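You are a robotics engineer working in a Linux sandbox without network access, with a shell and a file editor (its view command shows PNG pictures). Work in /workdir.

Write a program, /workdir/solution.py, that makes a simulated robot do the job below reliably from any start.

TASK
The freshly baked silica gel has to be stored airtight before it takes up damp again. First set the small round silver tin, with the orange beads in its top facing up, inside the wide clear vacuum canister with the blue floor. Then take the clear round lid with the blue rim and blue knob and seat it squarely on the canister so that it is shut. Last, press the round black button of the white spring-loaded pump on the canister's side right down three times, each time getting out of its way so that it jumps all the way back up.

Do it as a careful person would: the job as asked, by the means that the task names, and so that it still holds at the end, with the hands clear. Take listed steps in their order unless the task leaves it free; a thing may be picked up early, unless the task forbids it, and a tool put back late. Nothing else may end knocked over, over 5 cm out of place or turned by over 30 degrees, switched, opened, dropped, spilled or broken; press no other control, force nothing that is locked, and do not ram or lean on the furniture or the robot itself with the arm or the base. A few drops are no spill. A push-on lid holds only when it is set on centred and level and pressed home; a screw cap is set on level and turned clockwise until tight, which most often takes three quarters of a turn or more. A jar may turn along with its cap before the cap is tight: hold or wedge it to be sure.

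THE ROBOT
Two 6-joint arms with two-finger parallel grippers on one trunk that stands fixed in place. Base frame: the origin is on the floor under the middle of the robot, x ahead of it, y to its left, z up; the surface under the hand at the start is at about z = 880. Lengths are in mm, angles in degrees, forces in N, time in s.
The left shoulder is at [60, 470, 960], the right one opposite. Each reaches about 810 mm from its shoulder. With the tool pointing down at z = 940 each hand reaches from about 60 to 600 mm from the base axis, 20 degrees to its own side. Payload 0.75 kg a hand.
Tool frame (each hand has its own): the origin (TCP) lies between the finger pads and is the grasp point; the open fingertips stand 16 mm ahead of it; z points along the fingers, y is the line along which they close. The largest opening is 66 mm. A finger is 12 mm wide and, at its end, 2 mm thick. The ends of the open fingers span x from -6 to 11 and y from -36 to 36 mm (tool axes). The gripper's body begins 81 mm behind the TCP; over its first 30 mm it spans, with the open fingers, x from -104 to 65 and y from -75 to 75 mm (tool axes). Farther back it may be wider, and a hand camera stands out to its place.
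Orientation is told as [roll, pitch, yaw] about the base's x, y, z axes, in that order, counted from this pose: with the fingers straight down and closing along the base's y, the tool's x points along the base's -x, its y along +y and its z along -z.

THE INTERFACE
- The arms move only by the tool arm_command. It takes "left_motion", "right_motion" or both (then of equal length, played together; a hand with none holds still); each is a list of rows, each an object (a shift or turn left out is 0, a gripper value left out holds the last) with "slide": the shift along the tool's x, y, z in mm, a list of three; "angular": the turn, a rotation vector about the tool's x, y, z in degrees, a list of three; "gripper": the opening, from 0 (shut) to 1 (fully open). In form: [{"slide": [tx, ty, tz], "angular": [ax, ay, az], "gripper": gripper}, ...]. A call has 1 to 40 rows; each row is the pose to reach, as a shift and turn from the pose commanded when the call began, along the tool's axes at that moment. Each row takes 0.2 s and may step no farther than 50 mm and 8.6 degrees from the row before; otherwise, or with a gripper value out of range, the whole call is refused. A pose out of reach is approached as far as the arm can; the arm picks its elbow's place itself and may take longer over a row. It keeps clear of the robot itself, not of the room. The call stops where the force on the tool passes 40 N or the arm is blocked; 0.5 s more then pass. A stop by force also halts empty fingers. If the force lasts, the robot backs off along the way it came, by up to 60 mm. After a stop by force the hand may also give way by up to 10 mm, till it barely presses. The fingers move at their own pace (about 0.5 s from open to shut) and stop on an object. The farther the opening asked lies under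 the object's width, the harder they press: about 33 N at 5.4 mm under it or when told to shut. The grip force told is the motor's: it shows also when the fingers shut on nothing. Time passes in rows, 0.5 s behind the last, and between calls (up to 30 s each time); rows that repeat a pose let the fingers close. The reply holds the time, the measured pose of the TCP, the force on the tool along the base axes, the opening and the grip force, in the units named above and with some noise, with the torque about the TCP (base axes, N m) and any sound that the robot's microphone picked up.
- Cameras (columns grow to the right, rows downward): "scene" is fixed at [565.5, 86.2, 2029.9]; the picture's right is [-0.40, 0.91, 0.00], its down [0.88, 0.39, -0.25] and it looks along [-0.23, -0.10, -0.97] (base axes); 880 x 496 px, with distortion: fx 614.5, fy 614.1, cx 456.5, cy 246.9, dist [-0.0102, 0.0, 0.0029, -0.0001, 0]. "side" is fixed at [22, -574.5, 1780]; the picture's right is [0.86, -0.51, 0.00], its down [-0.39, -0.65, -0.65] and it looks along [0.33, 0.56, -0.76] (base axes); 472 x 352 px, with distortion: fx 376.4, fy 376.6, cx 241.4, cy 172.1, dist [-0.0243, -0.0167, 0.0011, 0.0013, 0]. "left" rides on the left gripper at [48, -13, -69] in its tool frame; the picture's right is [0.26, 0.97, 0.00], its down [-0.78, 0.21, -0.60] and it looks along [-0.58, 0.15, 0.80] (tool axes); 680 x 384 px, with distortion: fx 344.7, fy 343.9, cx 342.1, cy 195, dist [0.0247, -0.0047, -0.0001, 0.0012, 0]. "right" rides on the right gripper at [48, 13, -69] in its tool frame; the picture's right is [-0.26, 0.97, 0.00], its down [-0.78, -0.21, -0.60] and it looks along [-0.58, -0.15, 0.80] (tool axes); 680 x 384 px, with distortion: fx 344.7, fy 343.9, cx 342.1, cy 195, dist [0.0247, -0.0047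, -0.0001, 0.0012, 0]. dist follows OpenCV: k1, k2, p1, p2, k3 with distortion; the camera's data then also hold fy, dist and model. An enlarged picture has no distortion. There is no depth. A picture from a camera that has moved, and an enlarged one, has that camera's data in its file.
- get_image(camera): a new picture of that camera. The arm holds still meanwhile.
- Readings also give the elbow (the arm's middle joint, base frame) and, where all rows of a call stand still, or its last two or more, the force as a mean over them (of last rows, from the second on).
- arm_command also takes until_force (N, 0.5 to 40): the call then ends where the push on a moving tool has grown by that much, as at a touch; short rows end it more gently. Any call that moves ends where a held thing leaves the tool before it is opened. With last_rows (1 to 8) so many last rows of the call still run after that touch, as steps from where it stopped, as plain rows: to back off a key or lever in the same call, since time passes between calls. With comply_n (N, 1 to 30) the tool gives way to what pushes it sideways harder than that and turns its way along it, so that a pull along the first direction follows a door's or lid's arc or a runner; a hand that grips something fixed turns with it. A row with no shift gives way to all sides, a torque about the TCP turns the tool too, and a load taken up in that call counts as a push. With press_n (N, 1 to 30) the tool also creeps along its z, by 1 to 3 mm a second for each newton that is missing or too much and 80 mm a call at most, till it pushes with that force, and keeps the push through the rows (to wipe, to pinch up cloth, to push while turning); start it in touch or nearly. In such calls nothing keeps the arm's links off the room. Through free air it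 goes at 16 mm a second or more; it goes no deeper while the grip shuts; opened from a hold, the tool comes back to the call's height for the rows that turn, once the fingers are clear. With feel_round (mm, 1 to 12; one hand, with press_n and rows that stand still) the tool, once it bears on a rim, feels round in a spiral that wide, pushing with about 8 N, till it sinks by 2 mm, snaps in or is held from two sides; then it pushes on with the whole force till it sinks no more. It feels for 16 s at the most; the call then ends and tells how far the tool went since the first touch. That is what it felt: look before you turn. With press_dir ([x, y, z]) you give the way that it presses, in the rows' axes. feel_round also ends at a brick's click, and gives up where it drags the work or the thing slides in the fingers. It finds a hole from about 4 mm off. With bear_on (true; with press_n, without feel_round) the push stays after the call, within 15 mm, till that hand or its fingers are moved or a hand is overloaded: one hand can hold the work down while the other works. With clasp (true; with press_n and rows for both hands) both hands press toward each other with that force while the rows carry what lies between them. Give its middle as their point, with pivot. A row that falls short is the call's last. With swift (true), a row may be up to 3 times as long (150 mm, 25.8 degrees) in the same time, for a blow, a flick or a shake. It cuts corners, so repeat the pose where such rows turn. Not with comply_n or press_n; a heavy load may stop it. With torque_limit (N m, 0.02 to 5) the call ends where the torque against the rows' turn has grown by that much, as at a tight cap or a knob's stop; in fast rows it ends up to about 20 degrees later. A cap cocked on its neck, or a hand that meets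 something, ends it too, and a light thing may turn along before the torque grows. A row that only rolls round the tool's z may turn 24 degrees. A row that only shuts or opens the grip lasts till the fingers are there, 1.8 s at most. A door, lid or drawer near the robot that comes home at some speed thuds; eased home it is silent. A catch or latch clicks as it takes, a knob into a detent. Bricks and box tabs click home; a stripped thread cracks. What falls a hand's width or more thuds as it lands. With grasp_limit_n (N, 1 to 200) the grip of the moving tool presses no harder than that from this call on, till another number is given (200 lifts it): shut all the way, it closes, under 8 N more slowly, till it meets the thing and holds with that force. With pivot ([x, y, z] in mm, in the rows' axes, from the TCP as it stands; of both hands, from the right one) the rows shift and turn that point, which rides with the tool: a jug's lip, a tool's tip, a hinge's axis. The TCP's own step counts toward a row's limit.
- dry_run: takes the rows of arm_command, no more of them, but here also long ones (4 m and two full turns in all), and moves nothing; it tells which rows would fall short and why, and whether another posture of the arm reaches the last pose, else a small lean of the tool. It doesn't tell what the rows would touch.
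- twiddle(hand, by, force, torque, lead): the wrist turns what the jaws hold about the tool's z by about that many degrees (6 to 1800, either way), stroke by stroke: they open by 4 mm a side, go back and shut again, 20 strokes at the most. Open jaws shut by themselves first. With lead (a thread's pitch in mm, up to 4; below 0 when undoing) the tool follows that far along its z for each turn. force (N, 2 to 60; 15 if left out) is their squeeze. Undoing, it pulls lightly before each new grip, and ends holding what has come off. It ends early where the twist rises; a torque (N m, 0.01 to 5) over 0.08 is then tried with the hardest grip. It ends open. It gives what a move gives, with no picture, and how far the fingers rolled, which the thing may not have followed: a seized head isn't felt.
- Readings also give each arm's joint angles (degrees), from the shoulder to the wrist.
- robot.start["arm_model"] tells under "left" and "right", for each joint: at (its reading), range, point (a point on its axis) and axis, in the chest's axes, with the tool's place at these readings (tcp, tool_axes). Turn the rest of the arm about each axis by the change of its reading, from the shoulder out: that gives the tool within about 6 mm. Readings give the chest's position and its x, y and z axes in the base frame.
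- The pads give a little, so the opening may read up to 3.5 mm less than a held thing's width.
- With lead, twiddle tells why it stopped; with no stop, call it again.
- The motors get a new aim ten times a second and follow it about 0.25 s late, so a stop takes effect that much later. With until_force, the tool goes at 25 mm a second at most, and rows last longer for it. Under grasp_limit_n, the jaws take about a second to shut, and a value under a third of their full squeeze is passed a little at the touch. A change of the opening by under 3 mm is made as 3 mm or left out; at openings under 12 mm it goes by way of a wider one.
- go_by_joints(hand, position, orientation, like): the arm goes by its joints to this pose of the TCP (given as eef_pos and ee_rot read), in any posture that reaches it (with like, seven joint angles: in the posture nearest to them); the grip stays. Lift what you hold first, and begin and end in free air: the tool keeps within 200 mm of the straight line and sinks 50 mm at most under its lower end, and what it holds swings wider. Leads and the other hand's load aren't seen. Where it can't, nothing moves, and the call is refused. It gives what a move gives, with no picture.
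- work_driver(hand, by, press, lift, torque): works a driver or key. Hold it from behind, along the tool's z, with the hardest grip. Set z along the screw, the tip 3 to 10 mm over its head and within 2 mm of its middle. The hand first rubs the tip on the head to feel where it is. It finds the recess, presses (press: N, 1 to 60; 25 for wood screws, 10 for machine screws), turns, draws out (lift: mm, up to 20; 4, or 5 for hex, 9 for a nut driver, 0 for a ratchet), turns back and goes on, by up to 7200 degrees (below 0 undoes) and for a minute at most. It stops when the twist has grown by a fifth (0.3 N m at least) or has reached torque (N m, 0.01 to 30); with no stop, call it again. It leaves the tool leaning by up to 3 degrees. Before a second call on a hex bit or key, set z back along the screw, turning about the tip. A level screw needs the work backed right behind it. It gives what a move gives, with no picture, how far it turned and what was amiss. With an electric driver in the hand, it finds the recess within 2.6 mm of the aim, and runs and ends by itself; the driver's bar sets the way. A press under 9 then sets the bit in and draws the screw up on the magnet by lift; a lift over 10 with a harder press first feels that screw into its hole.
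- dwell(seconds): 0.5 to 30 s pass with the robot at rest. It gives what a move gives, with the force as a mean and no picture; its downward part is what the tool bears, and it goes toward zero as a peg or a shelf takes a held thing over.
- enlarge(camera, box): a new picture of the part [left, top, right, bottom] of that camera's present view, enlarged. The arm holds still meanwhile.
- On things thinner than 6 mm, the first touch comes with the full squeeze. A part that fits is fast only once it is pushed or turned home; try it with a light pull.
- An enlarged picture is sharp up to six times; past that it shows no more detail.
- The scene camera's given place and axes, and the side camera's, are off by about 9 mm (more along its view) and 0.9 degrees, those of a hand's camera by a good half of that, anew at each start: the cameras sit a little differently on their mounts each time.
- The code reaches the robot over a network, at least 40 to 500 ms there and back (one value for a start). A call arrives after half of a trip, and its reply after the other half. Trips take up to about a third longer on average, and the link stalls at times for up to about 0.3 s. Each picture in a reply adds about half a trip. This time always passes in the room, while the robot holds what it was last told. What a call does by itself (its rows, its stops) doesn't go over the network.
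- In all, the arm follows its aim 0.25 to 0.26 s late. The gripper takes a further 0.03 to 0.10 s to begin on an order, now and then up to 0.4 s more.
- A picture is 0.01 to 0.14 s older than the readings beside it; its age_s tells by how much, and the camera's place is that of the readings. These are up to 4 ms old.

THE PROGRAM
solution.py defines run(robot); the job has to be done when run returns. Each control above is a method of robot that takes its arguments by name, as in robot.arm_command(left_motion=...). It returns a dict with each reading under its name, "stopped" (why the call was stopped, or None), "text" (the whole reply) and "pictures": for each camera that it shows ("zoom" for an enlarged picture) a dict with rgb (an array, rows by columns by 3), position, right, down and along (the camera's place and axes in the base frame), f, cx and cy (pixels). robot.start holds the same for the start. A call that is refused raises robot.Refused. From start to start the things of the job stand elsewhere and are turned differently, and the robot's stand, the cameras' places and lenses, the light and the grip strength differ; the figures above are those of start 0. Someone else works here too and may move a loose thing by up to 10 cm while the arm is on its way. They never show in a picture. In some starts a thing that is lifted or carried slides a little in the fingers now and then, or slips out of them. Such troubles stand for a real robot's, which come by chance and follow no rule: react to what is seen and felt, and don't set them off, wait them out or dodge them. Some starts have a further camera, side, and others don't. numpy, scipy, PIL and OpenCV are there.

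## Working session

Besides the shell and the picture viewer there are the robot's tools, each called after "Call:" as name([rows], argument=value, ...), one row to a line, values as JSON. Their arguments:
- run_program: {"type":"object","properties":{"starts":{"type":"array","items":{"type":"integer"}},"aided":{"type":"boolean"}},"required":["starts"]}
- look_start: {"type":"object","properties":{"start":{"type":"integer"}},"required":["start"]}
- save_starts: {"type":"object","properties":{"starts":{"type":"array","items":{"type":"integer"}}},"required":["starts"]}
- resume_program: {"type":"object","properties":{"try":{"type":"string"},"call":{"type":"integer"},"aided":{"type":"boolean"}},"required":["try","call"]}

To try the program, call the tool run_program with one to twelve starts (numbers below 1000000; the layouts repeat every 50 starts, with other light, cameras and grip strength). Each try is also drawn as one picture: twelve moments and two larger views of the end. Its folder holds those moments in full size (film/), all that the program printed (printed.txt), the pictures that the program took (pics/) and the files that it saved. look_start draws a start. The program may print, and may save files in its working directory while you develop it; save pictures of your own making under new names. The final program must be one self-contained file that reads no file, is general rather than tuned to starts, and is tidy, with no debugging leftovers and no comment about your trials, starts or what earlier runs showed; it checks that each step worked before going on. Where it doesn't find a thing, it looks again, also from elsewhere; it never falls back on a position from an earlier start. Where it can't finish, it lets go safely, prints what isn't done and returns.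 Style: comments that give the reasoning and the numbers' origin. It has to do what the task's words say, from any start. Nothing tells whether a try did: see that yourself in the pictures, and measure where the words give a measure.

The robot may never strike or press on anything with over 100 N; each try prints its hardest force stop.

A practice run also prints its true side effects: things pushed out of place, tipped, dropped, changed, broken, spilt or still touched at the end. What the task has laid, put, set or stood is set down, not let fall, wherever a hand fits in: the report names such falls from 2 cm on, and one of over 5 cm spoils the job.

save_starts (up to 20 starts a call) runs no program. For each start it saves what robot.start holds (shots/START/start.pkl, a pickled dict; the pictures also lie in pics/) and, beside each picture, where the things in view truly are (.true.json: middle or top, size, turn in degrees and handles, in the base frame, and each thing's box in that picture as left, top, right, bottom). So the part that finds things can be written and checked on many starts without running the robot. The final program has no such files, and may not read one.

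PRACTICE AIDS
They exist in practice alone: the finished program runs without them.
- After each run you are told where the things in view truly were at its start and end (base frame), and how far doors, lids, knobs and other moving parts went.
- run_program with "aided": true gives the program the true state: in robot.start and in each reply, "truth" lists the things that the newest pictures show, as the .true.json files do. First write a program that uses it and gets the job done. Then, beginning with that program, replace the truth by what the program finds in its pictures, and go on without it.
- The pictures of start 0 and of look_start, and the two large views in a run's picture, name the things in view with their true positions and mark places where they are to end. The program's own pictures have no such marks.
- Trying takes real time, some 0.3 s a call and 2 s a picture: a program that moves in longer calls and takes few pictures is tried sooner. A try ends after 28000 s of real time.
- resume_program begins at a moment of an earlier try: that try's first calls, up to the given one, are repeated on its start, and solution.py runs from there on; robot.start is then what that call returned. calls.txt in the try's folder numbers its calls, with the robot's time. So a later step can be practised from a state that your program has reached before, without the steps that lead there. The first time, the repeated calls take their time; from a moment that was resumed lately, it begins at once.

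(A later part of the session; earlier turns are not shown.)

```bash
cd /workdir && cat mk.sh && wc -l src/*.py && cat src/a.py
```

```text
cat src/a.py src/b.py src/c.py src/dbg.py > solution.py; python3 -c "import ast;ast.parse(open('solution.py').read())"
  266 src/a.py
  292 src/b.py
  357 src/c.py
   35 src/dbg.py
    9 src/exphead.py
  959 total
"""Put the silica gel tin into the vacuum canister, seat the lid and work the pump three times.

The scene camera finds the things, but only to 3 cm, and the arms' readings are off by up to 1 cm. So every grasp
and the pump are homed in on with the hand's own camera, and the lid is centred by measuring it and the canister in
one picture, where the camera's error cancels. The right hand takes the tin and the pump, the left hand the lid.
Lengths are in mm, angles in degrees, poses are 4 x 4 matrices.
"""
from collections import namedtuple
from itertools import chain, product

import cv2
import numpy as np
from scipy.spatial.transform import Rotation

inv, norm = np.linalg.inv, np.linalg.norm
UP = np.array([0.0, 0.0, 1.0])
TABLE = 880.0


class Trouble(Exception):
    """Something is not as expected; the step is begun again with a fresh look."""


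# ---------------------------------------------------------------------------------------------------- poses

def turn(degrees):
    return Rotation.from_rotvec(degrees, degrees=True).as_matrix()


def rotvec(R):
    return Rotation.from_matrix(R).as_rotvec(degrees=True)


def pose(p, R=np.eye(3)):
    T = np.eye(4)
    T[:3, :3], T[:3, 3] = R, p
    return T


def apply(T, points):
    return np.asarray(points, float) @ T[:3, :3].T + T[:3, 3]


def shifted(T, by):
    return pose(T[:3, 3] + by, T[:3, :3])


def nudge(T, by):
    """T shifted by by[:3] and turned about its own origin by by[3:], in base axes."""
    return pose(T[:3, 3] + by[:3], turn(by[3:]) @ T[:3, :3])


def between(A, B):
    """The nudge that takes pose A to pose B."""
    return np.r_[B[:3, 3] - A[:3, 3], rotvec(B[:3, :3] @ A[:3, :3].T)]


def flattened(T):
    """T without its height and tilt."""
    return pose(T[:3, 3] * [1, 1, 0], turn(rotvec(T[:3, :3]) * UP))


def heading(azimuth):
    return turn(azimuth * UP)[:, 0]


def circle(n):
    a = np.arange(n) * 2 * np.pi / n
    return np.stack([np.cos(a), np.sin(a), 0 * a], axis=1)


# ---------------------------------------------------------------------------------------------------- the things

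# A drum is an upright cylinder on a thing: its radius (below 0 for a hole), bottom, top and axis in the thing's
# frame, whose origin is under its middle; how many points are taken round it; and the picture map that falls at its
# outline, by how much at least and from what value at least. The sizes are the things' own, measured in enlarged
# pictures from several sides.
Drum = namedtuple('Drum', 'r z0 z1 at n map fall least')
FLOOR, RIM, STROKE = 6, 85, 45  # the canister's floor and rim over its foot, and the pump's travel
TIN_TOP = Drum(32.7, 18.5, 18.5, (0, 0), 72, 'blue', 0.025, -1)  # its side mirrors the bench and shows no edge
RING = Drum(126, 0, 6.8, (0, 0), 120, 'blue', 0.04, 0.15)
KNOB = Drum(19.2, 26.6, 37, (0, 0), 36, 'blue', 0.04, -1)
WALL = Drum(125.4, 0, RIM, (0, 0), 120, 'blue', 0.012, -1)  # clear, but it takes some of the wood's yellow
PLATE = Drum(125, 0, FLOOR, (0, 0), 60, 'blue', 0.04, 0.1)
BUTTON = Drum(18.7, 136.7, 147, (-50, -150), 36, 'dark', 0.06, -1)
VALVE = Drum(11, 42, 46, (55, -150), 24, 'red', 0.1, -1)
TIN = [TIN_TOP, TIN_TOP._replace(map='red', fall=0.06)]  # grey before wood, and grey before the blue parts
RING_EDGES = [RING, RING._replace(r=-117.4, z0=RING.z1)]
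LID, PUMP, CANISTER = [*RING_EDGES, KNOB], [BUTTON, VALVE], [WALL, PLATE, BUTTON, VALVE]
BUTTON_ALONE = [BUTTON._replace(at=(0, 0), z0=BUTTON.z0 - BUTTON.z1, z1=0)]  # origin in the middle of its top


# ---------------------------------------------------------------------------------------------------- seeing

class View:
    """One picture, free of distortion, with its camera's pose T and the maps that things are found in."""

    def __init__(self, picture):
        rgb, self.f, self.c = picture['rgb'], picture['f'], np.array([picture['cx'], picture['cy']])
        if 'dist' in picture:
            given, wanted = (np.array([[self.f, 0, self.c[0]], [0, fy, self.c[1]], [0, 0, 1]])
                             for fy in (picture['fy'], self.f))
            grid = cv2.initUndistortRectifyMap(given, np.array(picture['dist'], float), None, wanted,
                                               rgb.shape[1::-1], cv2.CV_32FC1)
            rgb = cv2.remap(rgb, *grid, cv2.INTER_CUBIC, borderMode=cv2.BORDER_REPLICATE)
        self.rgb = rgb  # DEBUG
        self.size = np.array(rgb.shape[1::-1])
        axes = np.array([picture['right'], picture['down'], picture['along']]).T
        self.T = pose(picture['position'], Rotation.from_matrix(axes).as_matrix())
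        r, g, b = cv2.split(cv2.GaussianBlur(rgb.astype(np.float32), (0, 0), 0.7))
        # As a ratio, 'blue' hardly depends on the light: -0.2 on wood, 0 on grey, 0.35 on the blue parts.
        blue, dark = (b - r) / (b + r + 60), 1 - np.maximum(np.maximum(r, g), b) / 255
        self.maps = {'blue': blue, 'red': -blue, 'dark': dark, 'robot': np.float32((dark > 0.75) & (blue < 0.1))}

    def project(self, points):
        q = apply(inv(self.T), points)
        return self.c + self.f * q[..., :2] / np.maximum(q[..., 2:], 1)

    def pixels_per_mm(self, point):
        return self.f / norm(point - self.T[:3, 3])

    def sample(self, name, uv):
        """The map's values at pixels uv (rows x columns x 2); NaN outside the picture."""
        uv = uv.astype(np.float32)
        return cv2.remap(self.maps[name], uv[..., 0], uv[..., 1], cv2.INTER_LINEAR,
                         borderMode=cv2.BORDER_CONSTANT, borderValue=np.nan)

    def rings(self, name, spots, radius, height, n=24, R=np.eye(3)):
        """The map on a ring over each spot, level unless R gives its axes there."""
        ring = (radius * circle(n) + height * UP) @ np.swapaxes(R, -1, -2)
        return self.sample(name, self.project(spots[:, None] + ring))

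    def edge(self, name, uv, out, reach):
        """Where the map falls most steeply within reach pixels of uv along out, and by how much."""
        t = np.arange(-reach - 1.5, reach + 1.6, 0.5)
        values = self.sample(name, uv[:, None] + t[:, None] * out[:, None])
        fall = np.nan_to_num(values[:, :-4] - values[:, 4:], nan=-9)
        k, i = fall[:, 1:-1].argmax(1) + 1, np.arange(len(uv))
        a, b, c = fall[i, k - 1], fall[i, k], fall[i, k + 1]
        peak = (b >= a) & (b >= c) & (np.minimum(a, c) > -9)
        offset = t[k + 2] + peak * 0.25 * (a - c) / np.minimum(a - 2 * b + c, -1e-6)  # top of the parabola
        return uv + offset[:, None] * out, np.where(peak, b, 0)


def outline(view, T, drum):
    """The drum's silhouette in the view: its points in the thing's frame, their pixels and outward normals."""
    eye, out = apply(inv(T), view.T[:3, 3]), circle(drum.n)
    points = drum.r * out + [*drum.at, 0]
    points[:, 2] = np.where(((eye - points) * out).sum(1) > 0, drum.z0, drum.z1)  # the near side ends at its foot
    uv = view.project(apply(T, points))
    normal = (view.project(apply(T, points + np.cross(UP, out))) - uv)[:, ::-1] * [-1, 1]
    return points, uv, normal / (norm(normal, axis=1)[:, None] + 1e-9)


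def refine(misses, x, sigma, scale):
    """Gauss-Newton on misses(x), in pixels, that hardly heeds those beyond scale; sigma ties x to zero."""
    for _ in range(5):
        r = misses(x)
        J = np.stack([(misses(x + d) - r) / 0.01 for d in 0.01 * np.eye(len(x))], axis=1)
        w = 1 / (1 + (r / scale) ** 2) ** 2 / max(scale, 1) ** 2
        x = x - np.linalg.solve(J.T @ (J * w[:, None]) + np.diag(sigma ** -2.0), J.T @ (w * r) + x / sigma ** 2)
    return x


def fit(view, drums, guess, level, height, tilt, yaw=1.0, reach=8.0):
    """Lay a thing's outlines on the edges that lie within reach mm of them. level, height, tilt and yaw tell how
    unsure the guess is. Gives the pose and, for each drum, the share of its outline that was found."""
    x, sigma = np.zeros(6), np.array([level, level, height, tilt, tilt, yaw], float)
    for share in (1, 0.7, 0.45, 0.25, 0.12, 0.1):
        T, found = nudge(guess, x), []
        pixels = max(2.0, share * reach * view.pixels_per_mm(T[:3, 3]))
        for k, drum in enumerate(drums):
            points, uv, out = outline(view, T, drum)
            hit, fall = view.edge(drum.map, uv, out, pixels)
            good = (fall > drum.fall) & (view.sample(drum.map, (hit - 2 * out)[None])[0] > drum.least)
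            if drum.map != 'dark':
                good &= view.sample('robot', np.stack([hit - 3 * out, hit + 3 * out])).max(0) < 0.5
            found.append((np.full(good.sum(), k), points[good], hit[good], out[good]))
        owner, points, hit, out = map(np.concatenate, zip(*found))

        def misses(x):
            return ((view.project(apply(nudge(guess, x), points)) - hit) * out).sum(1)

        x = refine(misses, x, sigma, pixels / 2)
    close = owner[np.abs(misses(x)) < 1.2]
    T, shares = nudge(guess, x), np.bincount(close, minlength=len(drums)) / [drum.n for drum in drums]
    show(view, T, drums, shares)  # DEBUG
    return T, shares


def share_of(contrast, full):
    """How much of each ring shows a contrast, from 0 to 1; what lies outside the picture counts a little."""
    return np.nan_to_num(np.clip(contrast / full, 0, 1), nan=0.2).mean(1)


def tin_score(view, spots):
    """A bright grey ring with orange in it and another colour round it; gears are black and pulleys plain there."""
    ring = view.rings('blue', spots, 27.5, 19, 16)
    grey = np.clip(1.5 - np.abs(ring) / 0.1, 0, 1) * (view.rings('dark', spots, 27.5, 19, 16) < 0.7)
    beads = sum(view.rings('blue', spots, r, 21, 16) for r in (4, 9, 14)) / 3
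    around = view.rings('blue', spots, 39, 19, 16)
    return share_of(grey * (ring - beads), 0.06) * share_of(np.abs(ring - around), 0.06)


def resting(spots, canister):
    """Place and axes of a lid that has come to lie with its middle over each spot: level on the bench or on the
    rim, or leaning with one edge on the bench and its underside on the rim (with its other edge on the wall, if
    it is too far off for that)."""
    away = (spots - canister[:3, 3]) * [1, 1, 0]
    apart = norm(away, axis=1) + 1e-6
    gap, slope = apart - WALL.r, 0.5
    for _ in range(5):
        slope = np.arctan2(RIM, np.abs(gap) + RING.r * np.cos(slope))
    slope = np.minimum(slope, np.arccos(np.clip(gap / RING.r, 0, 1))) * (gap > 0)
    height = np.where(gap > 0, RING.r * np.sin(slope), RIM)
    return spots + np.outer(height, UP), turn(np.cross(UP, away) * (np.degrees(slope) / apart)[:, None])


def lid_score(view, spots, R):
    """A thin blue ring with a blue knob over its middle."""
    ring, inside, outside = (view.rings('blue', spots, r, 5, 40, R) for r in (121.5, 108, 135))
    knob = view.rings('blue', spots, 10, KNOB.z1, 8, R)
    return share_of(ring - np.maximum(inside, outside), 0.15) * (0.7 + 0.3 * share_of(knob, 0.1))


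def valve_score(view, spots):
    """A red dot on blue: it marks the canister with its lid on or off."""
    inside, outside = (view.rings('blue', spots, r, VALVE.z1, 10) for r in (7, 16))
    return share_of(np.minimum(outside, -inside), 0.15)


def best_spot(view, score, middle, half, step):
    """The place level with middle, within half (x, y) of it, that scores best, and its score."""
    x, y = np.meshgrid(*(np.arange(-h, h + 0.1, step) for h in half))
    spots = np.stack([x.ravel(), y.ravel(), 0 * x.ravel()], axis=1) + middle
    scores = np.concatenate([score(view, part) for part in np.array_split(spots, len(spots) // 20000 + 1)])
    return spots[scores.argmax()], scores.max()


def round_the_valve(view, valve):
    """The canister's pose from the spot under its valve: the turn at which the blue block and the button show."""
    turns = turn(np.arange(-180, 180.0)[:, None] * UP)

    def at(x, y):
        return valve + turns @ [x - VALVE.at[0], y - VALVE.at[1], 0]

    inside, outside = (view.rings('dark', at(*BUTTON.at), r, BUTTON.z1, 16) for r in (13, 25))
    score = (share_of(inside - outside, 0.3) + share_of(view.rings('blue', at(10, -150), 16, 40), 0.15)
             + share_of(view.rings('blue', at(0, 0), 80, FLOOR), 0.1))
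    return pose(at(0, 0)[score.argmax()], turns[score.argmax()])


def slide_to_match(view, drums, guess, half):
    """The guess, shifted level by up to half to where its outlines have the most contrast."""
    shapes = [(drum, *outline(view, guess, drum._replace(n=24))) for drum in drums]
    pixels = 3.5 * view.pixels_per_mm(guess[:3, 3])

    def score(view, spots):
        total = 0
        for drum, points, _, out in shapes:
            uv = view.project(spots[:, None] + points @ guess[:3, :3].T)
            contrast = view.sample(drum.map, uv - pixels * out) - view.sample(drum.map, uv + pixels * out)
            total += share_of(contrast, 5 * drum.fall)
        return total

    return pose(best_spot(view, score, guess[:3, 3], (half, half), 2)[0], guess[:3, :3])
```

```bash
cd /workdir && cat src/b.py src/dbg.py
```

```text
# ---------------------------------------------------------------------------------------------------- the arms

DOWN = np.diag([-1.0, 1.0, -1.0])  # the tool's axes at roll = pitch = yaw = 0
JOINTS = [0, 1, 3, 4, 5, 6]  # of the seven that are told, the third never moves
WRIST = np.array([0.0, 0.0, -200.0])  # in the tool's axes, from the arm model
REACH = 597.0  # shoulder to wrist: the links give 606, and a straight elbow can't be steered
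OPEN = 66.0
TRAVEL = TABLE + 205  # a TCP this high takes the fingers, and what they hold, over the pump


def tool_axes(azimuth, tilt):
    """Fingers pointing down but for a tilt towards azimuth, and closing level; the hand camera is underneath."""
    return Rotation.from_euler('ZY', [azimuth, -tilt], degrees=True).as_matrix() @ DOWN


def finger_edges(width):
    """Points on the outline of both fingers as the hand camera sees it, and the outline's direction (tool axes).
    The corners are measured in that camera's pictures at several openings."""
    corners = np.array([[13.87, 14.82, -14], [7.69, 2.22, 16], [7.69, -0.08, 16], [-2.06, -0.08, 16],
                        [-16.44, 3.9, -24]])
    points, directions = [], []
    for side in (1, -1):
        c = (corners + [0, width / 2, 0]) * [1, side, 1]
        for a, b, t in ((c[0], c[1], np.linspace(0.2, 0.95, 16)), (c[2], c[3], np.linspace(0.25, 0.8, 8)),
                        (c[3], c[4], np.linspace(0.05, 0.8, 16))):
            points.append(a + t[:, None] * (b - a))
            directions.append(np.tile(side * (b - a) / norm(b - a), (len(t), 1)))
    return np.concatenate(points), np.concatenate(directions)


def hand_points():
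    """Points all over the open hand, in the tool's axes, from boxes (x, y, z ranges) that are mirrored in y."""
    boxes = [((-10, 14), (44, 44), (0, 0)), ((-17, 22), (55, 55), (-20, -20)), ((-26, 31), (63, 63), (-60, -40)),
             ((-22, 22), (0, 78), (-74, -74)), ((-37, 31), (0, 78), (-100, -100)),  # fingers, and their rail
             ((44, 65), (24, 24), (-90, -69)), ((65, 65), (0, 0), (-90, -69)),  # the camera underneath
             ((-118, -40), (22, 22), (-115, -95)), ((-30, 30), (30, 30), (-170, -130))]  # bracket on top, motor
    half = np.array([p for box in boxes
                     for p in product(*(np.linspace(a, b, int(np.ceil((b - a) / 22)) + 1) for a, b in box))])
    return np.unique(np.concatenate([half, half * [1, -1, 1]]), axis=0)


HAND = hand_points()


def clearance(points, canister):
    """How far points are from the canister's wall, its pump and the blue block under the pump."""
    x, y, z = np.moveaxis(apply(inv(canister), points), -1, 0)

    def beyond(*sides):
        return np.sqrt(sum(np.maximum(side, 0) ** 2 for side in sides))

    wall = beyond(np.abs(np.hypot(x, y) - 122.7) - 2.7, z - RIM)
    pump = beyond(np.hypot(x - BUTTON.at[0], y - BUTTON.at[1]) - 20, z - BUTTON.z1)
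    block = beyond(np.abs(x) - 76, np.abs(y + 150) - 24, z - VALVE.z1)
    return np.minimum(np.minimum(wall, pump), block)


class Arm:
    """One arm, moved in straight lines to poses of its own readings."""

    def __init__(self, robot, side):
        self.robot, self.side, sign = robot, side, 1 if side == 'left' else -1
        model, chest = robot.start['arm_model'][side], np.array(robot.start['chest position'])
        self.zero, self.pivots = np.array(model['at'])[JOINTS], np.array(model['point'])[JOINTS] + chest
        self.axes = np.array(model['axis'])[JOINTS]
        self.axes /= norm(self.axes, axis=1)[:, None]
        self.tool = pose(model['tcp'] + chest, Rotation.from_matrix(np.array(model['tool_axes']).T).as_matrix())
        self.shoulder = self.pivots[1]
        self.sign, self.heard = sign, ''
        self.read(robot.start)
        self.goal = self.command = self.T
        self.lag, self.sag = np.zeros(6), np.zeros(6)
        # The hand camera in the tool's axes, as the interface gives it; calibrate corrects it.
        axes = [[0.256 * sign, -0.776, -0.577], [0.967, 0.205 * sign, 0.153 * sign], [0, -0.597, 0.803]]
        self.mount = pose([47.7, -12.7 * sign, -68.6], Rotation.from_matrix(axes).as_matrix())
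        self.calibrated = False
        self.held = None  # the pose, in the tool's axes, of what the hand holds
        self.home = None  # where the hand's thing first lay
        self.rise = 0.0  # by how much the readings are too high, as found at the last grasp

    def forward(self, q):
        """The tool's pose at joint angles q, and the Jacobian."""
        T, axes, pivots = np.eye(4), [], []
        for axis, pivot, R in zip(self.axes, self.pivots, turn(self.axes * (q - self.zero)[:, None])):
            axes.append(T[:3, :3] @ axis)
            pivots.append(apply(T, pivot))
            T = T @ pose(pivot - R @ pivot, R)
        T = T @ self.tool
        return T, np.vstack([np.cross(axes, T[:3, 3] - pivots).T, np.transpose(axes)])

    def joints(self, goal, q):
        """The joint angles near q that bring the tool to goal; damped, since the wrist may be nearly straight."""
        weight = np.repeat([1, 200], 3)  # a turn counts by what it moves 200 mm away
        for _ in range(20):
            T, J = self.forward(q)
            error, J = weight * between(T, goal) * np.repeat([1, np.pi / 180], 3), weight[:, None] * J
            if norm(error) < 0.02:
                break
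            q = q + np.clip(np.degrees(np.linalg.solve(J.T @ J + 9 * np.eye(6), J.T @ error)), -10, 10)
            q[2] = max(q[2], 10)  # the elbow stays bent the way it is
        return q

    def azimuth(self, point):
        return np.degrees(np.arctan2(point[1] - self.shoulder[1], point[0] - self.shoulder[0]))

    def pull_in(self, points, R, reach=REACH):
        """The level shift towards the shoulder that brings TCPs at these points, with axes R, within reach."""
        wrist = points + R @ WRIST - self.shoulder
        level = wrist * [1, 1, 0]
        out = norm(level, axis=-1, keepdims=True)
        return -level / out * np.maximum(out - np.sqrt(reach ** 2 - wrist[..., 2:] ** 2), 0)

    def reachable(self, T):
        return shifted(T, self.pull_in(T[:3, 3], T[:3, :3]))

    def tilt_to_reach(self, point, least, most, reach=REACH):
        """The least outward tilt with which the TCP gets to point: a tilted hand adds to the arm's length."""
        return next((tilt for tilt in range(least, most)
                     if not self.pull_in(point, tool_axes(self.azimuth(point), tilt), reach).any()), most)

    def carrying(self, spot):
        """The pose that has the held thing level at spot, with the fingers pointing away from the shoulder."""
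        ahead = self.held[2, :3]
        R = turn((self.azimuth(spot) - np.degrees(np.arctan2(ahead[1], ahead[0]))) * UP)
        return pose(spot + self.rise * UP, R) @ inv(self.held)

    def room(self, points, R, canister):
        """How far hand and forearm keep from the canister with the TCP at each point. The forearm is taken as level,
        which is its lowest, and 40 mm in radius."""
        wrist = points + R @ WRIST
        back = (self.shoulder - wrist) * [1, 1, 0]
        back /= norm(back, axis=-1, keepdims=True)
        forearm = wrist[..., None, :] + np.arange(0, 200, 30)[:, None] * back[..., None, :]
        return np.minimum(clearance(points[..., None, :] + HAND @ R.T, canister).min(-1),
                          clearance(forearm, canister).min(-1) - 40)

    def read(self, reply):
        def told(name):
            return np.array(reply[f'{self.side}_{name}'])

        self.T = pose(told('eef_pos'), Rotation.from_euler('xyz', told('ee_rot'), degrees=True).as_matrix() @ DOWN)
        self.q = self.joints(self.T, told('joint angles')[JOINTS])
        self.width, self.force = float(told('width')), told('wrist_force')
        self.heard += reply.get('heard') or ''

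    def slack(self, q):
        """How far friction keeps each joint behind its command; the shoulder's grows with its load, so with reach."""
        wrist = apply(self.forward(q)[0], WRIST)
        return np.array([0.15, 0.45 + 0.0014 * norm((wrist - self.shoulder)[:2]), 0.45, 0.1, 0.2, 0.1])

    def send(self, commands, width=None):
        """Play the commanded poses as rows. Tells whether they ran to their end."""
        rows = [inv(self.command) @ T for T in commands]
        rows = [{'slide': T[:3, 3].tolist(), 'angular': rotvec(T[:3, :3]).tolist()} for T in rows]
        if width is not None:
            rows[0]['gripper'] = width / OPEN
        reply = self.robot.arm_command(**{f'{self.side}_motion': rows})
        self.read(reply)
        note(self, reply, commands[-1])  # DEBUG
        self.command = commands[-1]
        if reply['stopped']:
            self.goal = self.command = self.T  # a stop sets the command to the reading
        if self.held is not None and self.width < 20:
            self.held = None
            raise Trouble(f'what the {self.side} hand held has slipped out')
        return not reply['stopped']

    def aim(self, goal, step, start=None):
        """Send the tool to goal by step mm a row, each joint commanded ahead by its slack in the way it turns.
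        The line begins where the tool is, or at start, so as to keep up a push."""
        if norm(apply(goal, WRIST) - self.shoulder) > REACH + 6:
            raise Trouble(f"the {self.side} hand can't reach {goal[:3, 3].round()}")
        start = self.T if start is None else start
        way, self.goal = between(start, goal), goal
        count = int(np.clip(np.ceil(max(norm(way[:3]) / step, norm(way[3:]) / 5)), 1, 26))
        q, commands = self.joints(start, self.q), [self.command]
        for k in range(1, count + 1):
            before, q = q, self.joints(nudge(start, way * k / count), q)
            slack = self.slack(q)
            self.lag = np.clip(self.lag + (q - before) * slack / 0.04, -slack, slack)
            last = commands[-1]
            jump = between(last, nudge(self.forward(q + self.lag)[0], self.sag))
            parts = int(max(norm(jump[:3]) / 48, norm(jump[3:]) / 8)) + 1  # a row may take 50 mm and 8.6 degrees
            commands += [nudge(last, jump * (i + 1) / parts) for i in range(parts)]
        return self.send(commands[1:] + commands[-1:])

    def move(self, goal, step=25):
        """Go to goal through free air. What it falls short by is the arm's sag, and is allowed for from then on."""
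        whole = self.aim(goal, step)
        short = between(self.T, goal)
        if not whole or norm(short[:3]) > 30:
            raise Trouble(f'the {self.side} hand was stopped on its way')
        self.sag = np.clip(self.sag + short, *np.outer([-1, 1], np.repeat([35, 5], 3)))

    def travel(self, goal, step=35):
        """Go to goal by way of a height that is above everything near the work."""
        def raised(T):
            return self.reachable(shifted(T, max(TRAVEL - T[2, 3], 0) * UP))

        if self.T[2, 3] < TRAVEL - 15:
            self.move(raised(self.T), 20)
        if goal[2, 3] < TRAVEL - 15:
            self.move(raised(goal), step)
        self.move(self.reachable(goal), min(step, 20) if goal[2, 3] < TRAVEL - 15 else step)

    def park(self):
        """Out of the scene camera's way: open and by the shoulder, or with its load over its end of the bench."""
        if self.held is not None:
            goal = self.carrying(np.array([430, 450 * self.sign, TRAVEL - 30]))
        else:
            goal = pose(self.shoulder + [230, 5 * self.sign, 200], DOWN)
            if self.width < OPEN - 3:
                self.grip(OPEN)
        if norm(between(self.T, goal)) > 30:
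            self.travel(goal)

    def touch_down(self, T):
        """Set the held thing down where T should have it. The arm gives way by about 2 mm a newton, so it stands
        firmly, and softly, once the tool stays 10 mm above its aim."""
        start = self.T
        for lower in (14, 24, 34):
            goal = shifted(T, -lower * UP)
            whole, start = self.aim(goal, 6, start), goal
            if not whole or self.T[2, 3] > T[2, 3] + 18:
                raise Trouble(f'something is in the way under the {self.side} hand')
            if self.T[2, 3] > goal[2, 3] + 10:
                return
        raise Trouble(f'the {self.side} hand finds nothing to set down on')

    def push(self, touch, travel):
        """Push straight down from the pose touch, harder step by step, and yield the depth after each; the steps
        are small near the travel that is expected. What resists holds the soft arm back, so the aim is led on by
        what the tool fell short, sideways too. It ends short of the robot's own stop at 40 N."""
        lead, depth = between(self.T, self.goal) * [0, 0, 1, 0, 0, 0], touch[2, 3] - self.T[2, 3]
        for _ in range(16):
            goal = shifted(touch, -(max(depth, 0) + np.clip(travel + 3 - depth, 7, 20)) * UP)
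            if self.force[2] > 36 or not self.aim(nudge(goal, lead), 10, self.goal):
                return
            lead += between(self.T, goal)
            depth = touch[2, 3] - self.T[2, 3]
            yield depth

    def grip(self, width):
        self.send([self.command] * 4, width)  # the fingers take 0.5 s and may begin 0.5 s late

    def take(self, thing, width, height):
        """Shut the fingers on the thing at this pose, which is this wide and truly lies at this height."""
        self.grip(0)
        if abs(self.width - width) > 5:
            raise Trouble(f"the {self.side} hand didn't get its thing by the middle")
        self.held, self.rise = inv(self.T) @ thing, thing[2, 3] - height
        self.home = thing[:3, 3] if self.home is None else self.home

    def let_go(self):
        self.aim(self.T, 10)  # ease off, so that the hand doesn't sink when it opens
        self.held = None
        self.grip(OPEN)

    def look(self):
        view = View(picture(self.robot.get_image(camera=self.side))[self.side])
        view.T = self.T @ self.mount
        return view

    def calibrate(self):
        """The camera may sit 1 cm from where it is said to; the outline of the open fingers shows where."""
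        if self.calibrated:
            return
        view, (points, directions) = self.look(), finger_edges(self.width)

        def seen(x, points=points):
            view.T = nudge(self.mount, x)
            return view.project(points)

        x = np.zeros(6)
        out = (seen(x, points + directions) - seen(x))[:, ::-1] * [-1, 1]
        out /= norm(out, axis=1)[:, None]
        shifts = np.mgrid[-15:16:1.5, -12:13:1.5, -15:16:3].reshape(3, -1).T
        uv = seen(x, points - shifts[:, None])
        contrast = view.sample('dark', uv - 4 * out) - view.sample('dark', uv + 4 * out)
        x[:3] = shifts[np.nansum(contrast, axis=1).argmax()]
        for reach in (8, 5, 3, 2):
            hit, fall = view.edge('dark', seen(x), out, reach)

            def misses(x):
                return ((seen(x) - hit) * out).sum(1)[fall > 0.08]

            x = refine(misses, x, np.repeat([10.0, 1.0], 3), reach / 3)
        log(self.side, 'mount', x, np.sum(np.abs(misses(x)) < 1) / len(points))  # DEBUG
        if np.sum(np.abs(misses(x)) < 1) > 0.6 * len(points):
            self.mount, self.calibrated = nudge(self.mount, x), True


import pickle
np.set_printoptions(precision=1, suppress=True, linewidth=200)
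TRUTH, JLOG, _LOG, _N = {}, [], [], [0]
def log(*a):
    if not _LOG: _LOG.append(open('log.txt', 'w'))
    _LOG[0].write(' '.join(str(round(x, 2)) if isinstance(x, float) else np.array2string(x, precision=2 if np.abs(x).max(initial=0) < 1.01 else 1) if isinstance(x, np.ndarray) else str(x) for x in a) + '\n'); _LOG[0].flush()
def picture(reply):
    for t in reply.get('truth', []): TRUTH[t['name']] = t
    return reply['pictures']
def show(view, T, drums, shares):
    name = {TIN_TOP: 'tin', RING: 'lid', WALL: 'can', BUTTON: 'pump'}.get(drums[0], 'button')
    im = view.rgb[..., ::-1].copy()
    for d in drums:
        for u in outline(view, T, d)[1]:
            if np.abs(u).max() < 5000: cv2.circle(im, (int(u[0] * 8), int(u[1] * 8)), 6, (0, 0, 255), -1, cv2.LINE_AA, 3)
    _N[0] += 1
    cv2.imwrite(f'fit_{_N[0]:03d}_{name}.jpg', im)
    pickle.dump((cv2.imencode('.png', view.rgb)[1], view.f, view.c, view.T, T, dict(TRUTH)), open(f'fit_{_N[0]:03d}_{name}.pkl', 'wb'))
    t = TRUTH.get({'tin': 'silica gel tin', 'lid': 'canister lid', 'button': 'vacuum pump'}.get(name, 'vacuum canister inside'), {})
    log(f'  fit{_N[0]}', name, 'S' if view.T[2, 3] > 1600 else 'H', T[:3, 3], rotvec(T[:3, :3]), shares, 'true', *[t[k] for k in ('centre', 'top', 'tilt', 'now') if k in t])
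def note(arm, reply, command):
    g = getattr(arm, 'goal', arm.T); e = between(g, arm.T)
    snd = 'HEARD ' + str(reply['heard']) if reply.get('heard') else ''
    log(' ', arm.side[0], g[:3, 3].round().astype(int), 'err', e[:3].round(1), e[3:].round(1), 'sag', arm.sag[:3].round().astype(int), 'F', np.round(reply[arm.side + '_wrist_force']).astype(int), 'w', arm.width, (reply['stopped'] or '')[:70], snd)
    JLOG.append((arm.side, arm.q, arm.joints(command, arm.q), arm.lag, arm.held is not None, reply['stopped'], arm.forward(arm.q)[1], np.r_[reply[arm.side + '_wrist_force'], reply[arm.side + '_ft_torque']], arm.sag.copy())); pickle.dump(JLOG, open('jlog.pkl', 'wb'))
def final(robot, job):
    if 'side' in robot.start['pictures']:
        u = View(robot.start['pictures']['side']).project(apply(job.canister, [0, -90, 50]))
        try:
            r = picture(robot.enlarge(camera='side', box=[max(0, int(u[0]) - 70), max(0, int(u[1]) - 52), int(u[0]) + 70, int(u[1]) + 52]))
            cv2.imwrite('end.jpg', r['zoom']['rgb'][..., ::-1])
        except Exception as e: log('no end picture', e)
    log('END', *[TRUTH.get(n, {}).get(k) for n, k in (('silica gel tin', 'centre'), ('silica gel tin', 'tilt'), ('vacuum canister inside', 'top'), ('canister lid', 'centre'), ('canister lid', 'tilt'))])
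```

```bash
cd /workdir && cat src/c.py
```

```text
# ---------------------------------------------------------------------------------------------------- the job

BENCH, BENCH_HALF = np.array([510, 0, TABLE]), (230, 640)  # the part of the bench that the hands reach
TIN_TILT = 35  # enough to reach into the canister; from 45 on the wrist would be straight at the tin
TIN_GRIP = pose([-2.8, 0, -16])  # from the middle of the fingertips to the TCP
CATCH = 2.5  # the lid snaps home when it is no farther than this from the middle


class Job:
    def __init__(self, robot):
        self.robot, self.left, self.right = robot, Arm(robot, 'left'), Arm(robot, 'right')
        self.scene = self.close_up = self.canister = None
        self.shift = np.zeros(3)  # the correction of the scene camera's place
        self.shut, self.strokes = False, 0

    # Finding things

    def fixed_view(self, camera):
        view = View(picture(self.robot.get_image(camera=camera))[camera])
        view.T = shifted(view.T, self.shift * (camera == 'scene'))
        return view

    def enlarge(self, point, half):
        middle, half = self.scene.project(point), half * self.scene.pixels_per_mm(point)
        box = np.clip([middle - half, middle + half], 0, self.scene.size)
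        view = View(picture(self.robot.enlarge(camera='scene', box=box.astype(int).ravel().tolist()))['zoom'])
        view.T = shifted(view.T, self.shift)
        return view

    def views(self):
        """The scene camera's picture, then ones from elsewhere: the side camera's, and the free hands' from above."""
        yield self.scene
        if 'side' in self.robot.start['pictures']:
            yield self.fixed_view('side')
        for arm, inward in product((self.right, self.left), (45, 10)):
            if arm.held is None:
                azimuth = -inward * arm.sign
                arm.travel(pose(arm.shoulder + 270 * heading(azimuth) + 230 * UP, tool_axes(azimuth, 0)))
                view = arm.look()
                arm.park()
                yield view

    def sightings(self, score, least):
        """Each view in which some spot on the bench scores at least this, and that spot."""
        for view in self.views():
            spot, value = best_spot(view, score, BENCH, BENCH_HALF, 3.5)
            log('sighting', spot, value)  # DEBUG
            if value > least:
                yield view, spot

    def survey(self, is_open):
        """Take both hands out of the way and find the canister. A lid on it would pass for its wall, so then only
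        the button and the valve tell how it has moved on the bench."""
        self.right.park()
        self.left.park()
        self.scene = self.fixed_view('scene')
        guesses = (round_the_valve(view, valve) for view, valve in self.sightings(valve_score, 0.5))
        for guess in chain([] if is_open else [self.canister], guesses):
            self.close_up = self.enlarge(apply(guess, [0, -25, 60]), 200)
            if not is_open:
                guess = self.canister @ flattened(inv(self.canister) @ guess)
            guess = slide_to_match(self.close_up, [PLATE, *PUMP], guess, 36)
            T, found = fit(self.close_up, PUMP, guess, 10, 10 if is_open else 0.01, 0.01, 3)
            if is_open:
                T, found = fit(self.close_up, CANISTER, T, 5, 15, 0.7, 2, reach=5)
            if found[0] > 0.5 and found.sum() > (2 if is_open else 0.8):
                self.canister = T
                return
        raise Trouble("the canister isn't seen")

    def watch_canister(self):
        """A new close-up. Wood where the blue floor and block were means that the canister has been moved."""
        view = self.enlarge(apply(self.canister, [0, -25, 60]), 200)
        block = [[x, y, 40] for x in range(-20, 41, 10) for y in (-162, -150)]
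        points = apply(self.canister, [[*(112 * circle(72) + FLOOR * UP), *block]])
        was, now = (v.sample('blue', v.project(points)) for v in (self.close_up, view))
        log('bare', np.sum((was > 0.1) & (now < -0.07)), np.sum(was > 0.1))  # DEBUG
        if np.sum((was > 0.1) & (now < -0.07)) > 5:
            raise Trouble('the canister has been moved')
        return view

    def align_scene(self):
        """Shift the scene camera so that it has the canister where the right hand has it. The hand's camera is
        turned by some degrees from its reading; that shows as a tilt of the canister, and is taken out."""
        arm, middle = self.right, self.canister[:3, 3]
        azimuth = arm.azimuth(middle)
        arm.travel(pose(middle * [1, 1, 0] + (TRAVEL + 40) * UP - 170 * heading(azimuth), tool_axes(azimuth, 8)))
        arm.calibrate()
        view = arm.look()
        seen = slide_to_match(view, CANISTER, pose([*middle[:2], TABLE], self.canister[:3, :3]), 55)
        for reach in (14, 8):
            seen, found = fit(view, CANISTER, seen, 10, 10, 3, 3, reach=reach)
        self.watch_canister()
        if found.sum() < 1.2:
            raise Trouble("the right hand doesn't see the canister")
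        hand = arm.T[:3, 3]
        level = hand + flattened(self.canister)[:3, :3] @ seen[:3, :3].T @ (seen[:3, 3] - hand)
        self.shift = np.array([*level[:2], TABLE]) - middle
        log('shift', self.shift, 'level', level)  # DEBUG
        self.canister = shifted(self.canister, self.shift)
        for view in (self.scene, self.close_up):
            view.T = shifted(view.T, self.shift)

    # The tin

    def pick_tin(self, spot):
        """The tin is as wide as the open hand, so the fingertips can't come down over it. They slide on from the
        side, 1 cm over the bench, and its round side lets it centre itself between them."""
        arm = self.right
        stations = [(85, 100), (55, 50), (50, 25), (48, 0), (25, 0), (0, 0)]  # behind the grasp, over it

        def at(tin, azimuth, back, up):
            return tin @ pose((13 + up) * UP - back * heading(azimuth), tool_axes(azimuth, TIN_TILT)) @ TIN_GRIP

        def merit(swing):
            poses = np.array([at(pose(spot), arm.azimuth(spot) + swing, *station) for station in stations])
            return min(arm.room(poses[:, :3, 3], poses[0, :3, :3], self.canister).min(), 20) - 0.2 * abs(swing)

        azimuth = arm.azimuth(spot) + max(range(-60, 61, 5), key=merit)
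        log('swing', azimuth - arm.azimuth(spot), merit(azimuth - arm.azimuth(spot)))  # DEBUG
        arm.travel(at(pose(spot), azimuth, *stations[0]))
        arm.calibrate()
        view = arm.look()
        tin, found = fit(view, TIN, pose(best_spot(view, tin_score, spot, (30, 30), 3)[0]), 10, 10, 3)
        for station in stations[1:]:
            if found.sum() < 0.4:
                raise Trouble("the tin isn't where it was")
            arm.move(at(tin, azimuth, *station), 12)
            tin, found = fit(arm.look(), TIN, tin, 3, 3, 1, reach=5)
        arm.take(tin, 2 * TIN_TOP.r, TABLE)

    def way_in(self):
        """Poses from over the rim down to the floor. The whole hand must go inside the wall and the forearm past
        the pump, with as little more tilt than at the grasp as the reach allows."""
        arm, middle, best = self.right, self.canister[:3, 3], (-np.inf, None)
        tin = apply(arm.held, TIN_TOP.r * circle(16))
        spots = np.array([(x, y, 0) for x, y in product(range(-72, 73, 8), repeat=2) if np.hypot(x, y) < 73])
        for tilt, swing in product(range(TIN_TILT, 60, 3), (-20, -10, 0, 10)):
            R = tool_axes(arm.azimuth(middle) + swing, tilt)
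            lowest = [*(R @ arm.held[:3, 3])[:2], (tin @ R.T)[:, 2].min() - FLOOR]
            ways = (middle + spots - lowest)[:, None] + np.outer([105, 70, 45, 20, 0], UP)
            pull = arm.pull_in(ways + arm.rise * UP, R)
            room = arm.room(ways + pull, R, self.canister).min(1)
            merit = np.minimum(room, 25) - 0.4 * (tilt - TIN_TILT) - 0.05 * (abs(swing) + norm(spots, axis=1))
            merit[pull[:, -1].any(1) | (room < 3)] = -np.inf
            if merit.max() > best[0]:
                best = merit.max(), [pose(p + arm.rise * UP, R) for p in (ways + pull)[merit.argmax()]]
                why = tilt, swing, spots[merit.argmax()], room[merit.argmax()]  # DEBUG
        if best[1] is None:
            raise Trouble('the canister is out of reach')
        log('way in', *why)  # DEBUG
        return best[1]

    def store_tin(self):
        arm = self.right
        self.survey(True)
        if not self.shift.any():
            self.align_scene()
        if arm.held is None:
            spot = next((spot for _, spot in self.sightings(tin_score, 0.4)), None)
            if spot is None:
                raise Trouble("the tin isn't seen with its beads up")
            if norm((spot - self.canister[:3, 3])[:2]) < WALL.r:
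                return True
            self.pick_tin(spot)
        way = self.way_in()
        arm.travel(shifted(way[0], (TRAVEL - way[0][2, 3]) * UP), 25)
        try:
            for T in way[:-1]:
                self.watch_canister()
                arm.move(T, 12)
            arm.touch_down(way[-1])
            arm.let_go()
        finally:
            for T in way[::-1]:
                if T[2, 3] > arm.T[2, 3] + 10:
                    arm.move(T, 12)
        return False

    # The lid

    def find_lid(self):
        def score(view, spots):
            return lid_score(view, *resting(spots, self.canister))

        for view, spot in self.sightings(score, 0.3):
            (place,), (R,) = resting(spot[None], self.canister)
            lid, found = fit(self.enlarge(place, 160) if view is self.scene else view, LID, pose(place, R), 10, 8, 3)
            if found[:2].sum() > 0.7:
                return lid
        raise Trouble("the lid isn't seen")

    def off_seat(self, lid):
        return apply(inv(self.canister), lid[:3, 3]) - RIM * UP

    def pick_lid(self, lid):
        arm, spot = self.left, lid[:3, 3]
        azimuth = arm.azimuth(spot)
        # The tilt of the grasp has to do for the canister too. Past 60 degrees the camera would touch the lid.
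        tilt = max(arm.tilt_to_reach(p, 30, 57) for p in (spot + 80 * UP, apply(self.canister, 160 * UP))) + 3
        log('lid tilt', tilt)  # DEBUG
        arm.travel(pose(spot + 150 * UP - 100 * heading(azimuth), tool_axes(azimuth, 20)))
        arm.calibrate()
        view = arm.look()
        lid, found = fit(view, LID, slide_to_match(view, LID, lid, 50), 10, 10, 3, reach=12)
        for back, up in ((45, 55), (25, 25), (0, 0)):
            if found[2] < 0.35 or found.sum() < 0.9:
                raise Trouble("the lid isn't where it was")
            # The knob comes 13 mm deep between the fingers; their tips then stay 1 cm over the lid.
            grasp = pose((32 + up) * UP - back * heading(azimuth), tool_axes(azimuth, tilt)) @ pose(-3 * UP)
            arm.move(lid @ grasp, 12)
            lid, found = fit(arm.look(), LID, lid, 3, 3, 1, reach=6)
        arm.take(lid, 2 * KNOB.r, spot[2])

    def lid_miss(self):
        """How far the held lid, lying on the rim, is from the middle. Both are measured in one picture, so the
        camera's error cancels, and the lid's height and tilt are known to be the rim's."""
        view = self.watch_canister()
        self.canister = fit(view, PUMP, self.canister, 2, 0.01, 0.01, 0.5, reach=5)[0]
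        guess = slide_to_match(view, RING_EDGES, self.canister @ pose((RIM + 1) * UP), 30)
        lid, found = fit(view, RING_EDGES, guess, 4, 1, 0.5, reach=4)
        if found.sum() < 0.6:
            raise Trouble("the lid isn't seen lying on the canister")
        log('miss', self.off_seat(lid))  # DEBUG
        return (lid[:3, 3] - apply(self.canister, RIM * UP)) * [1, 1, 0]

    def centre_lid(self, seat, aside):
        """Lay the held lid on the rim, and lift and shift it till it lies aside from the middle, as near as the
        arm can be steered. Gives the hand's pose there."""
        arm = self.left
        for _ in range(4):
            arm.move(shifted(seat, 12 * UP), 12)
            arm.touch_down(seat)
            if 'snap' in arm.heard:
                break
            miss = self.lid_miss() - aside
            seat = pose(arm.T[:3, 3] - miss, seat[:3, :3])
            if norm(miss) < 0.6 * CATCH:
                break
        return pose(arm.T[:3, 3], seat[:3, :3])

    def seat_lid(self):
        arm = self.left
        self.survey(arm.held is not None)
        if arm.held is None:
            lid = self.find_lid()
            log('off seat', self.off_seat(lid))  # DEBUG
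            if self.shut and norm(self.off_seat(lid)) < 8:
                return True
            self.shut = False
            self.pick_lid(lid)
        seat = arm.carrying(apply(self.canister, RIM * UP))
        away = self.canister[:3, :3] @ [-BUTTON.at[0], -BUTTON.at[1], 0] / norm(BUTTON.at)
        for up, aside in ((85, 25), (40, 20)):  # the button leaves only 13 mm to a lid that comes straight down
            (arm.travel if up > 50 else arm.move)(arm.reachable(shifted(seat, up * UP + aside * away)), 25)
            self.watch_canister()
        arm.heard = ''
        for aside in [np.zeros(3)] * 2 + [*(CATCH * circle(5))]:  # if the middle won't do, feel round it
            seat = self.centre_lid(seat, aside)
            if 'snap' in arm.heard or any('snap' in arm.heard for _ in arm.push(seat, 0)):
                self.shut = True
                arm.let_go()
                arm.move(shifted(arm.T, 40 * UP - 35 * heading(arm.azimuth(seat[:3, 3]))), 15)
                return False
        raise Trouble("the lid doesn't snap home")

    # The pump

    def pump(self):
        arm = self.right
        self.survey(False)
        top = pose(apply(self.canister, [*BUTTON.at, BUTTON.z1]))
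        azimuth, far = arm.azimuth(top[:3, 3]), top[:3, 3] + 45 * UP
        # A stretched arm reads its joints' friction as 25 N, which would bring on the force stop; a tilt bends it.
        R = tool_axes(azimuth, arm.tilt_to_reach(far, arm.tilt_to_reach(far, 25, 45, 520), 60, REACH - 15))

        def at(back, up):
            """The fingertips' lower corner over the middle of the button."""
            return pose(top[:3, 3] + up * UP - back * heading(azimuth) - R @ [6, 0, 16], R)

        def sight(view, *unsure, reach):
            seen, found = fit(view, BUTTON_ALONE, top, *unsure, reach=reach)
            if found[0] < 0.45:
                raise Trouble("the pump's button isn't where it was")
            return seen

        arm.travel(pose(top[:3, 3] + 90 * UP - 90 * heading(azimuth), tool_axes(azimuth, 15)))
        view = arm.look()
        top = slide_to_match(view, BUTTON_ALONE, top, 36)
        top = sight(view, 10, 10, 2, reach=10)
        for back, up in ((25, 40), (0, 20)):
            arm.move(arm.reachable(at(back, up)))
            top = sight(arm.look(), 3, 3, 1, reach=6)
        arm.grip(0)
        while self.strokes < 3:
            arm.move(at(0, 12))
            top, depth = sight(arm.look(), 3, 3, 1, reach=6), 0
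            for now in arm.push(at(0, 0), STROKE):
                stalled, depth = now > STROKE - 8 and now < depth + 0.7, now
                if stalled or depth > STROKE + 8:
                    break
            arm.move(at(0, 22), 30)
            log('stroke', depth)  # DEBUG
            if abs(depth - STROKE) > 8:
                raise Trouble(f'the pump went down by {depth:.0f} mm')
            self.strokes += 1
            top = sight(arm.look(), 3, 3, 1, reach=6)  # it is only found here if it has come all the way up
        return True

    # Trouble

    def put_back(self):
        """Set what a hand holds down where it first lay, or a little farther off if the canister has come near."""
        for arm, clear in ((self.right, 230), (self.left, 265)):
            if arm.held is not None:
                away = (arm.home - self.canister[:3, 3]) * [1, 1, 0]
                T = arm.carrying(np.array([*self.canister[:2, 3], TABLE]) + away * max(1, clear / norm(away)))
                arm.travel(shifted(T, 20 * UP), 25)
                arm.touch_down(T)
                arm.let_go()

    def do(self, step):
        """A step looks afresh each time, and tells when it sees its work done. A grasp that has led to trouble
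        twice is given up."""
        troubles = 0
        for _ in range(9):
            try:
                if troubles > 1:
                    troubles = 0
                    self.put_back()
                if step():
                    return True
            except (Trouble, self.robot.Refused) as trouble:
                print(f'{trouble}; looking again')
                log('TROUBLE', trouble)  # DEBUG
                troubles = troubles + 1 if self.left.held is not None or self.right.held is not None else 0
        return False


def run(robot):
    job = Job(robot)
    steps = {'put the tin into the canister': job.store_tin, 'shut the lid': job.seat_lid,
             'press the pump three times': job.pump}
    for name, step in list(steps.items()):
        log('=====', step.__name__)  # DEBUG
        if not job.do(step):
            print('Not done:', ', '.join(steps))
            break
        del steps[name]
    for tidy in (job.put_back, job.right.park, job.left.park):
        try:
            tidy()
        except (Trouble, robot.Refused) as trouble:
            print('While clearing away:', trouble)
    final(robot, job)  # DEBUG
```

```bash
cd /workdir && sh mk.sh && ls && ls runs | tail
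```

```text
e1.py
exp.py
exp_lid.py
exph.py
g1.py
g2.py
g3.py
g4.py
g5.py
g6.py
g7.py
k1.py
kin.py
lib.py
lib0.py
mk.sh
mont.py
mot.py
mount.pkl
pics
plot.py
runs
shots
solution.py
src
src_v1
start0
t1.py
t2.py
t3.py
t4.py
t5.py
t6.py
t7.py
tab.py
v
vis.py
015_start1
016_start19
016_start2
016_start22
016_start30
016_start5
016_start8
017_start22
018_start22
019_start22
```

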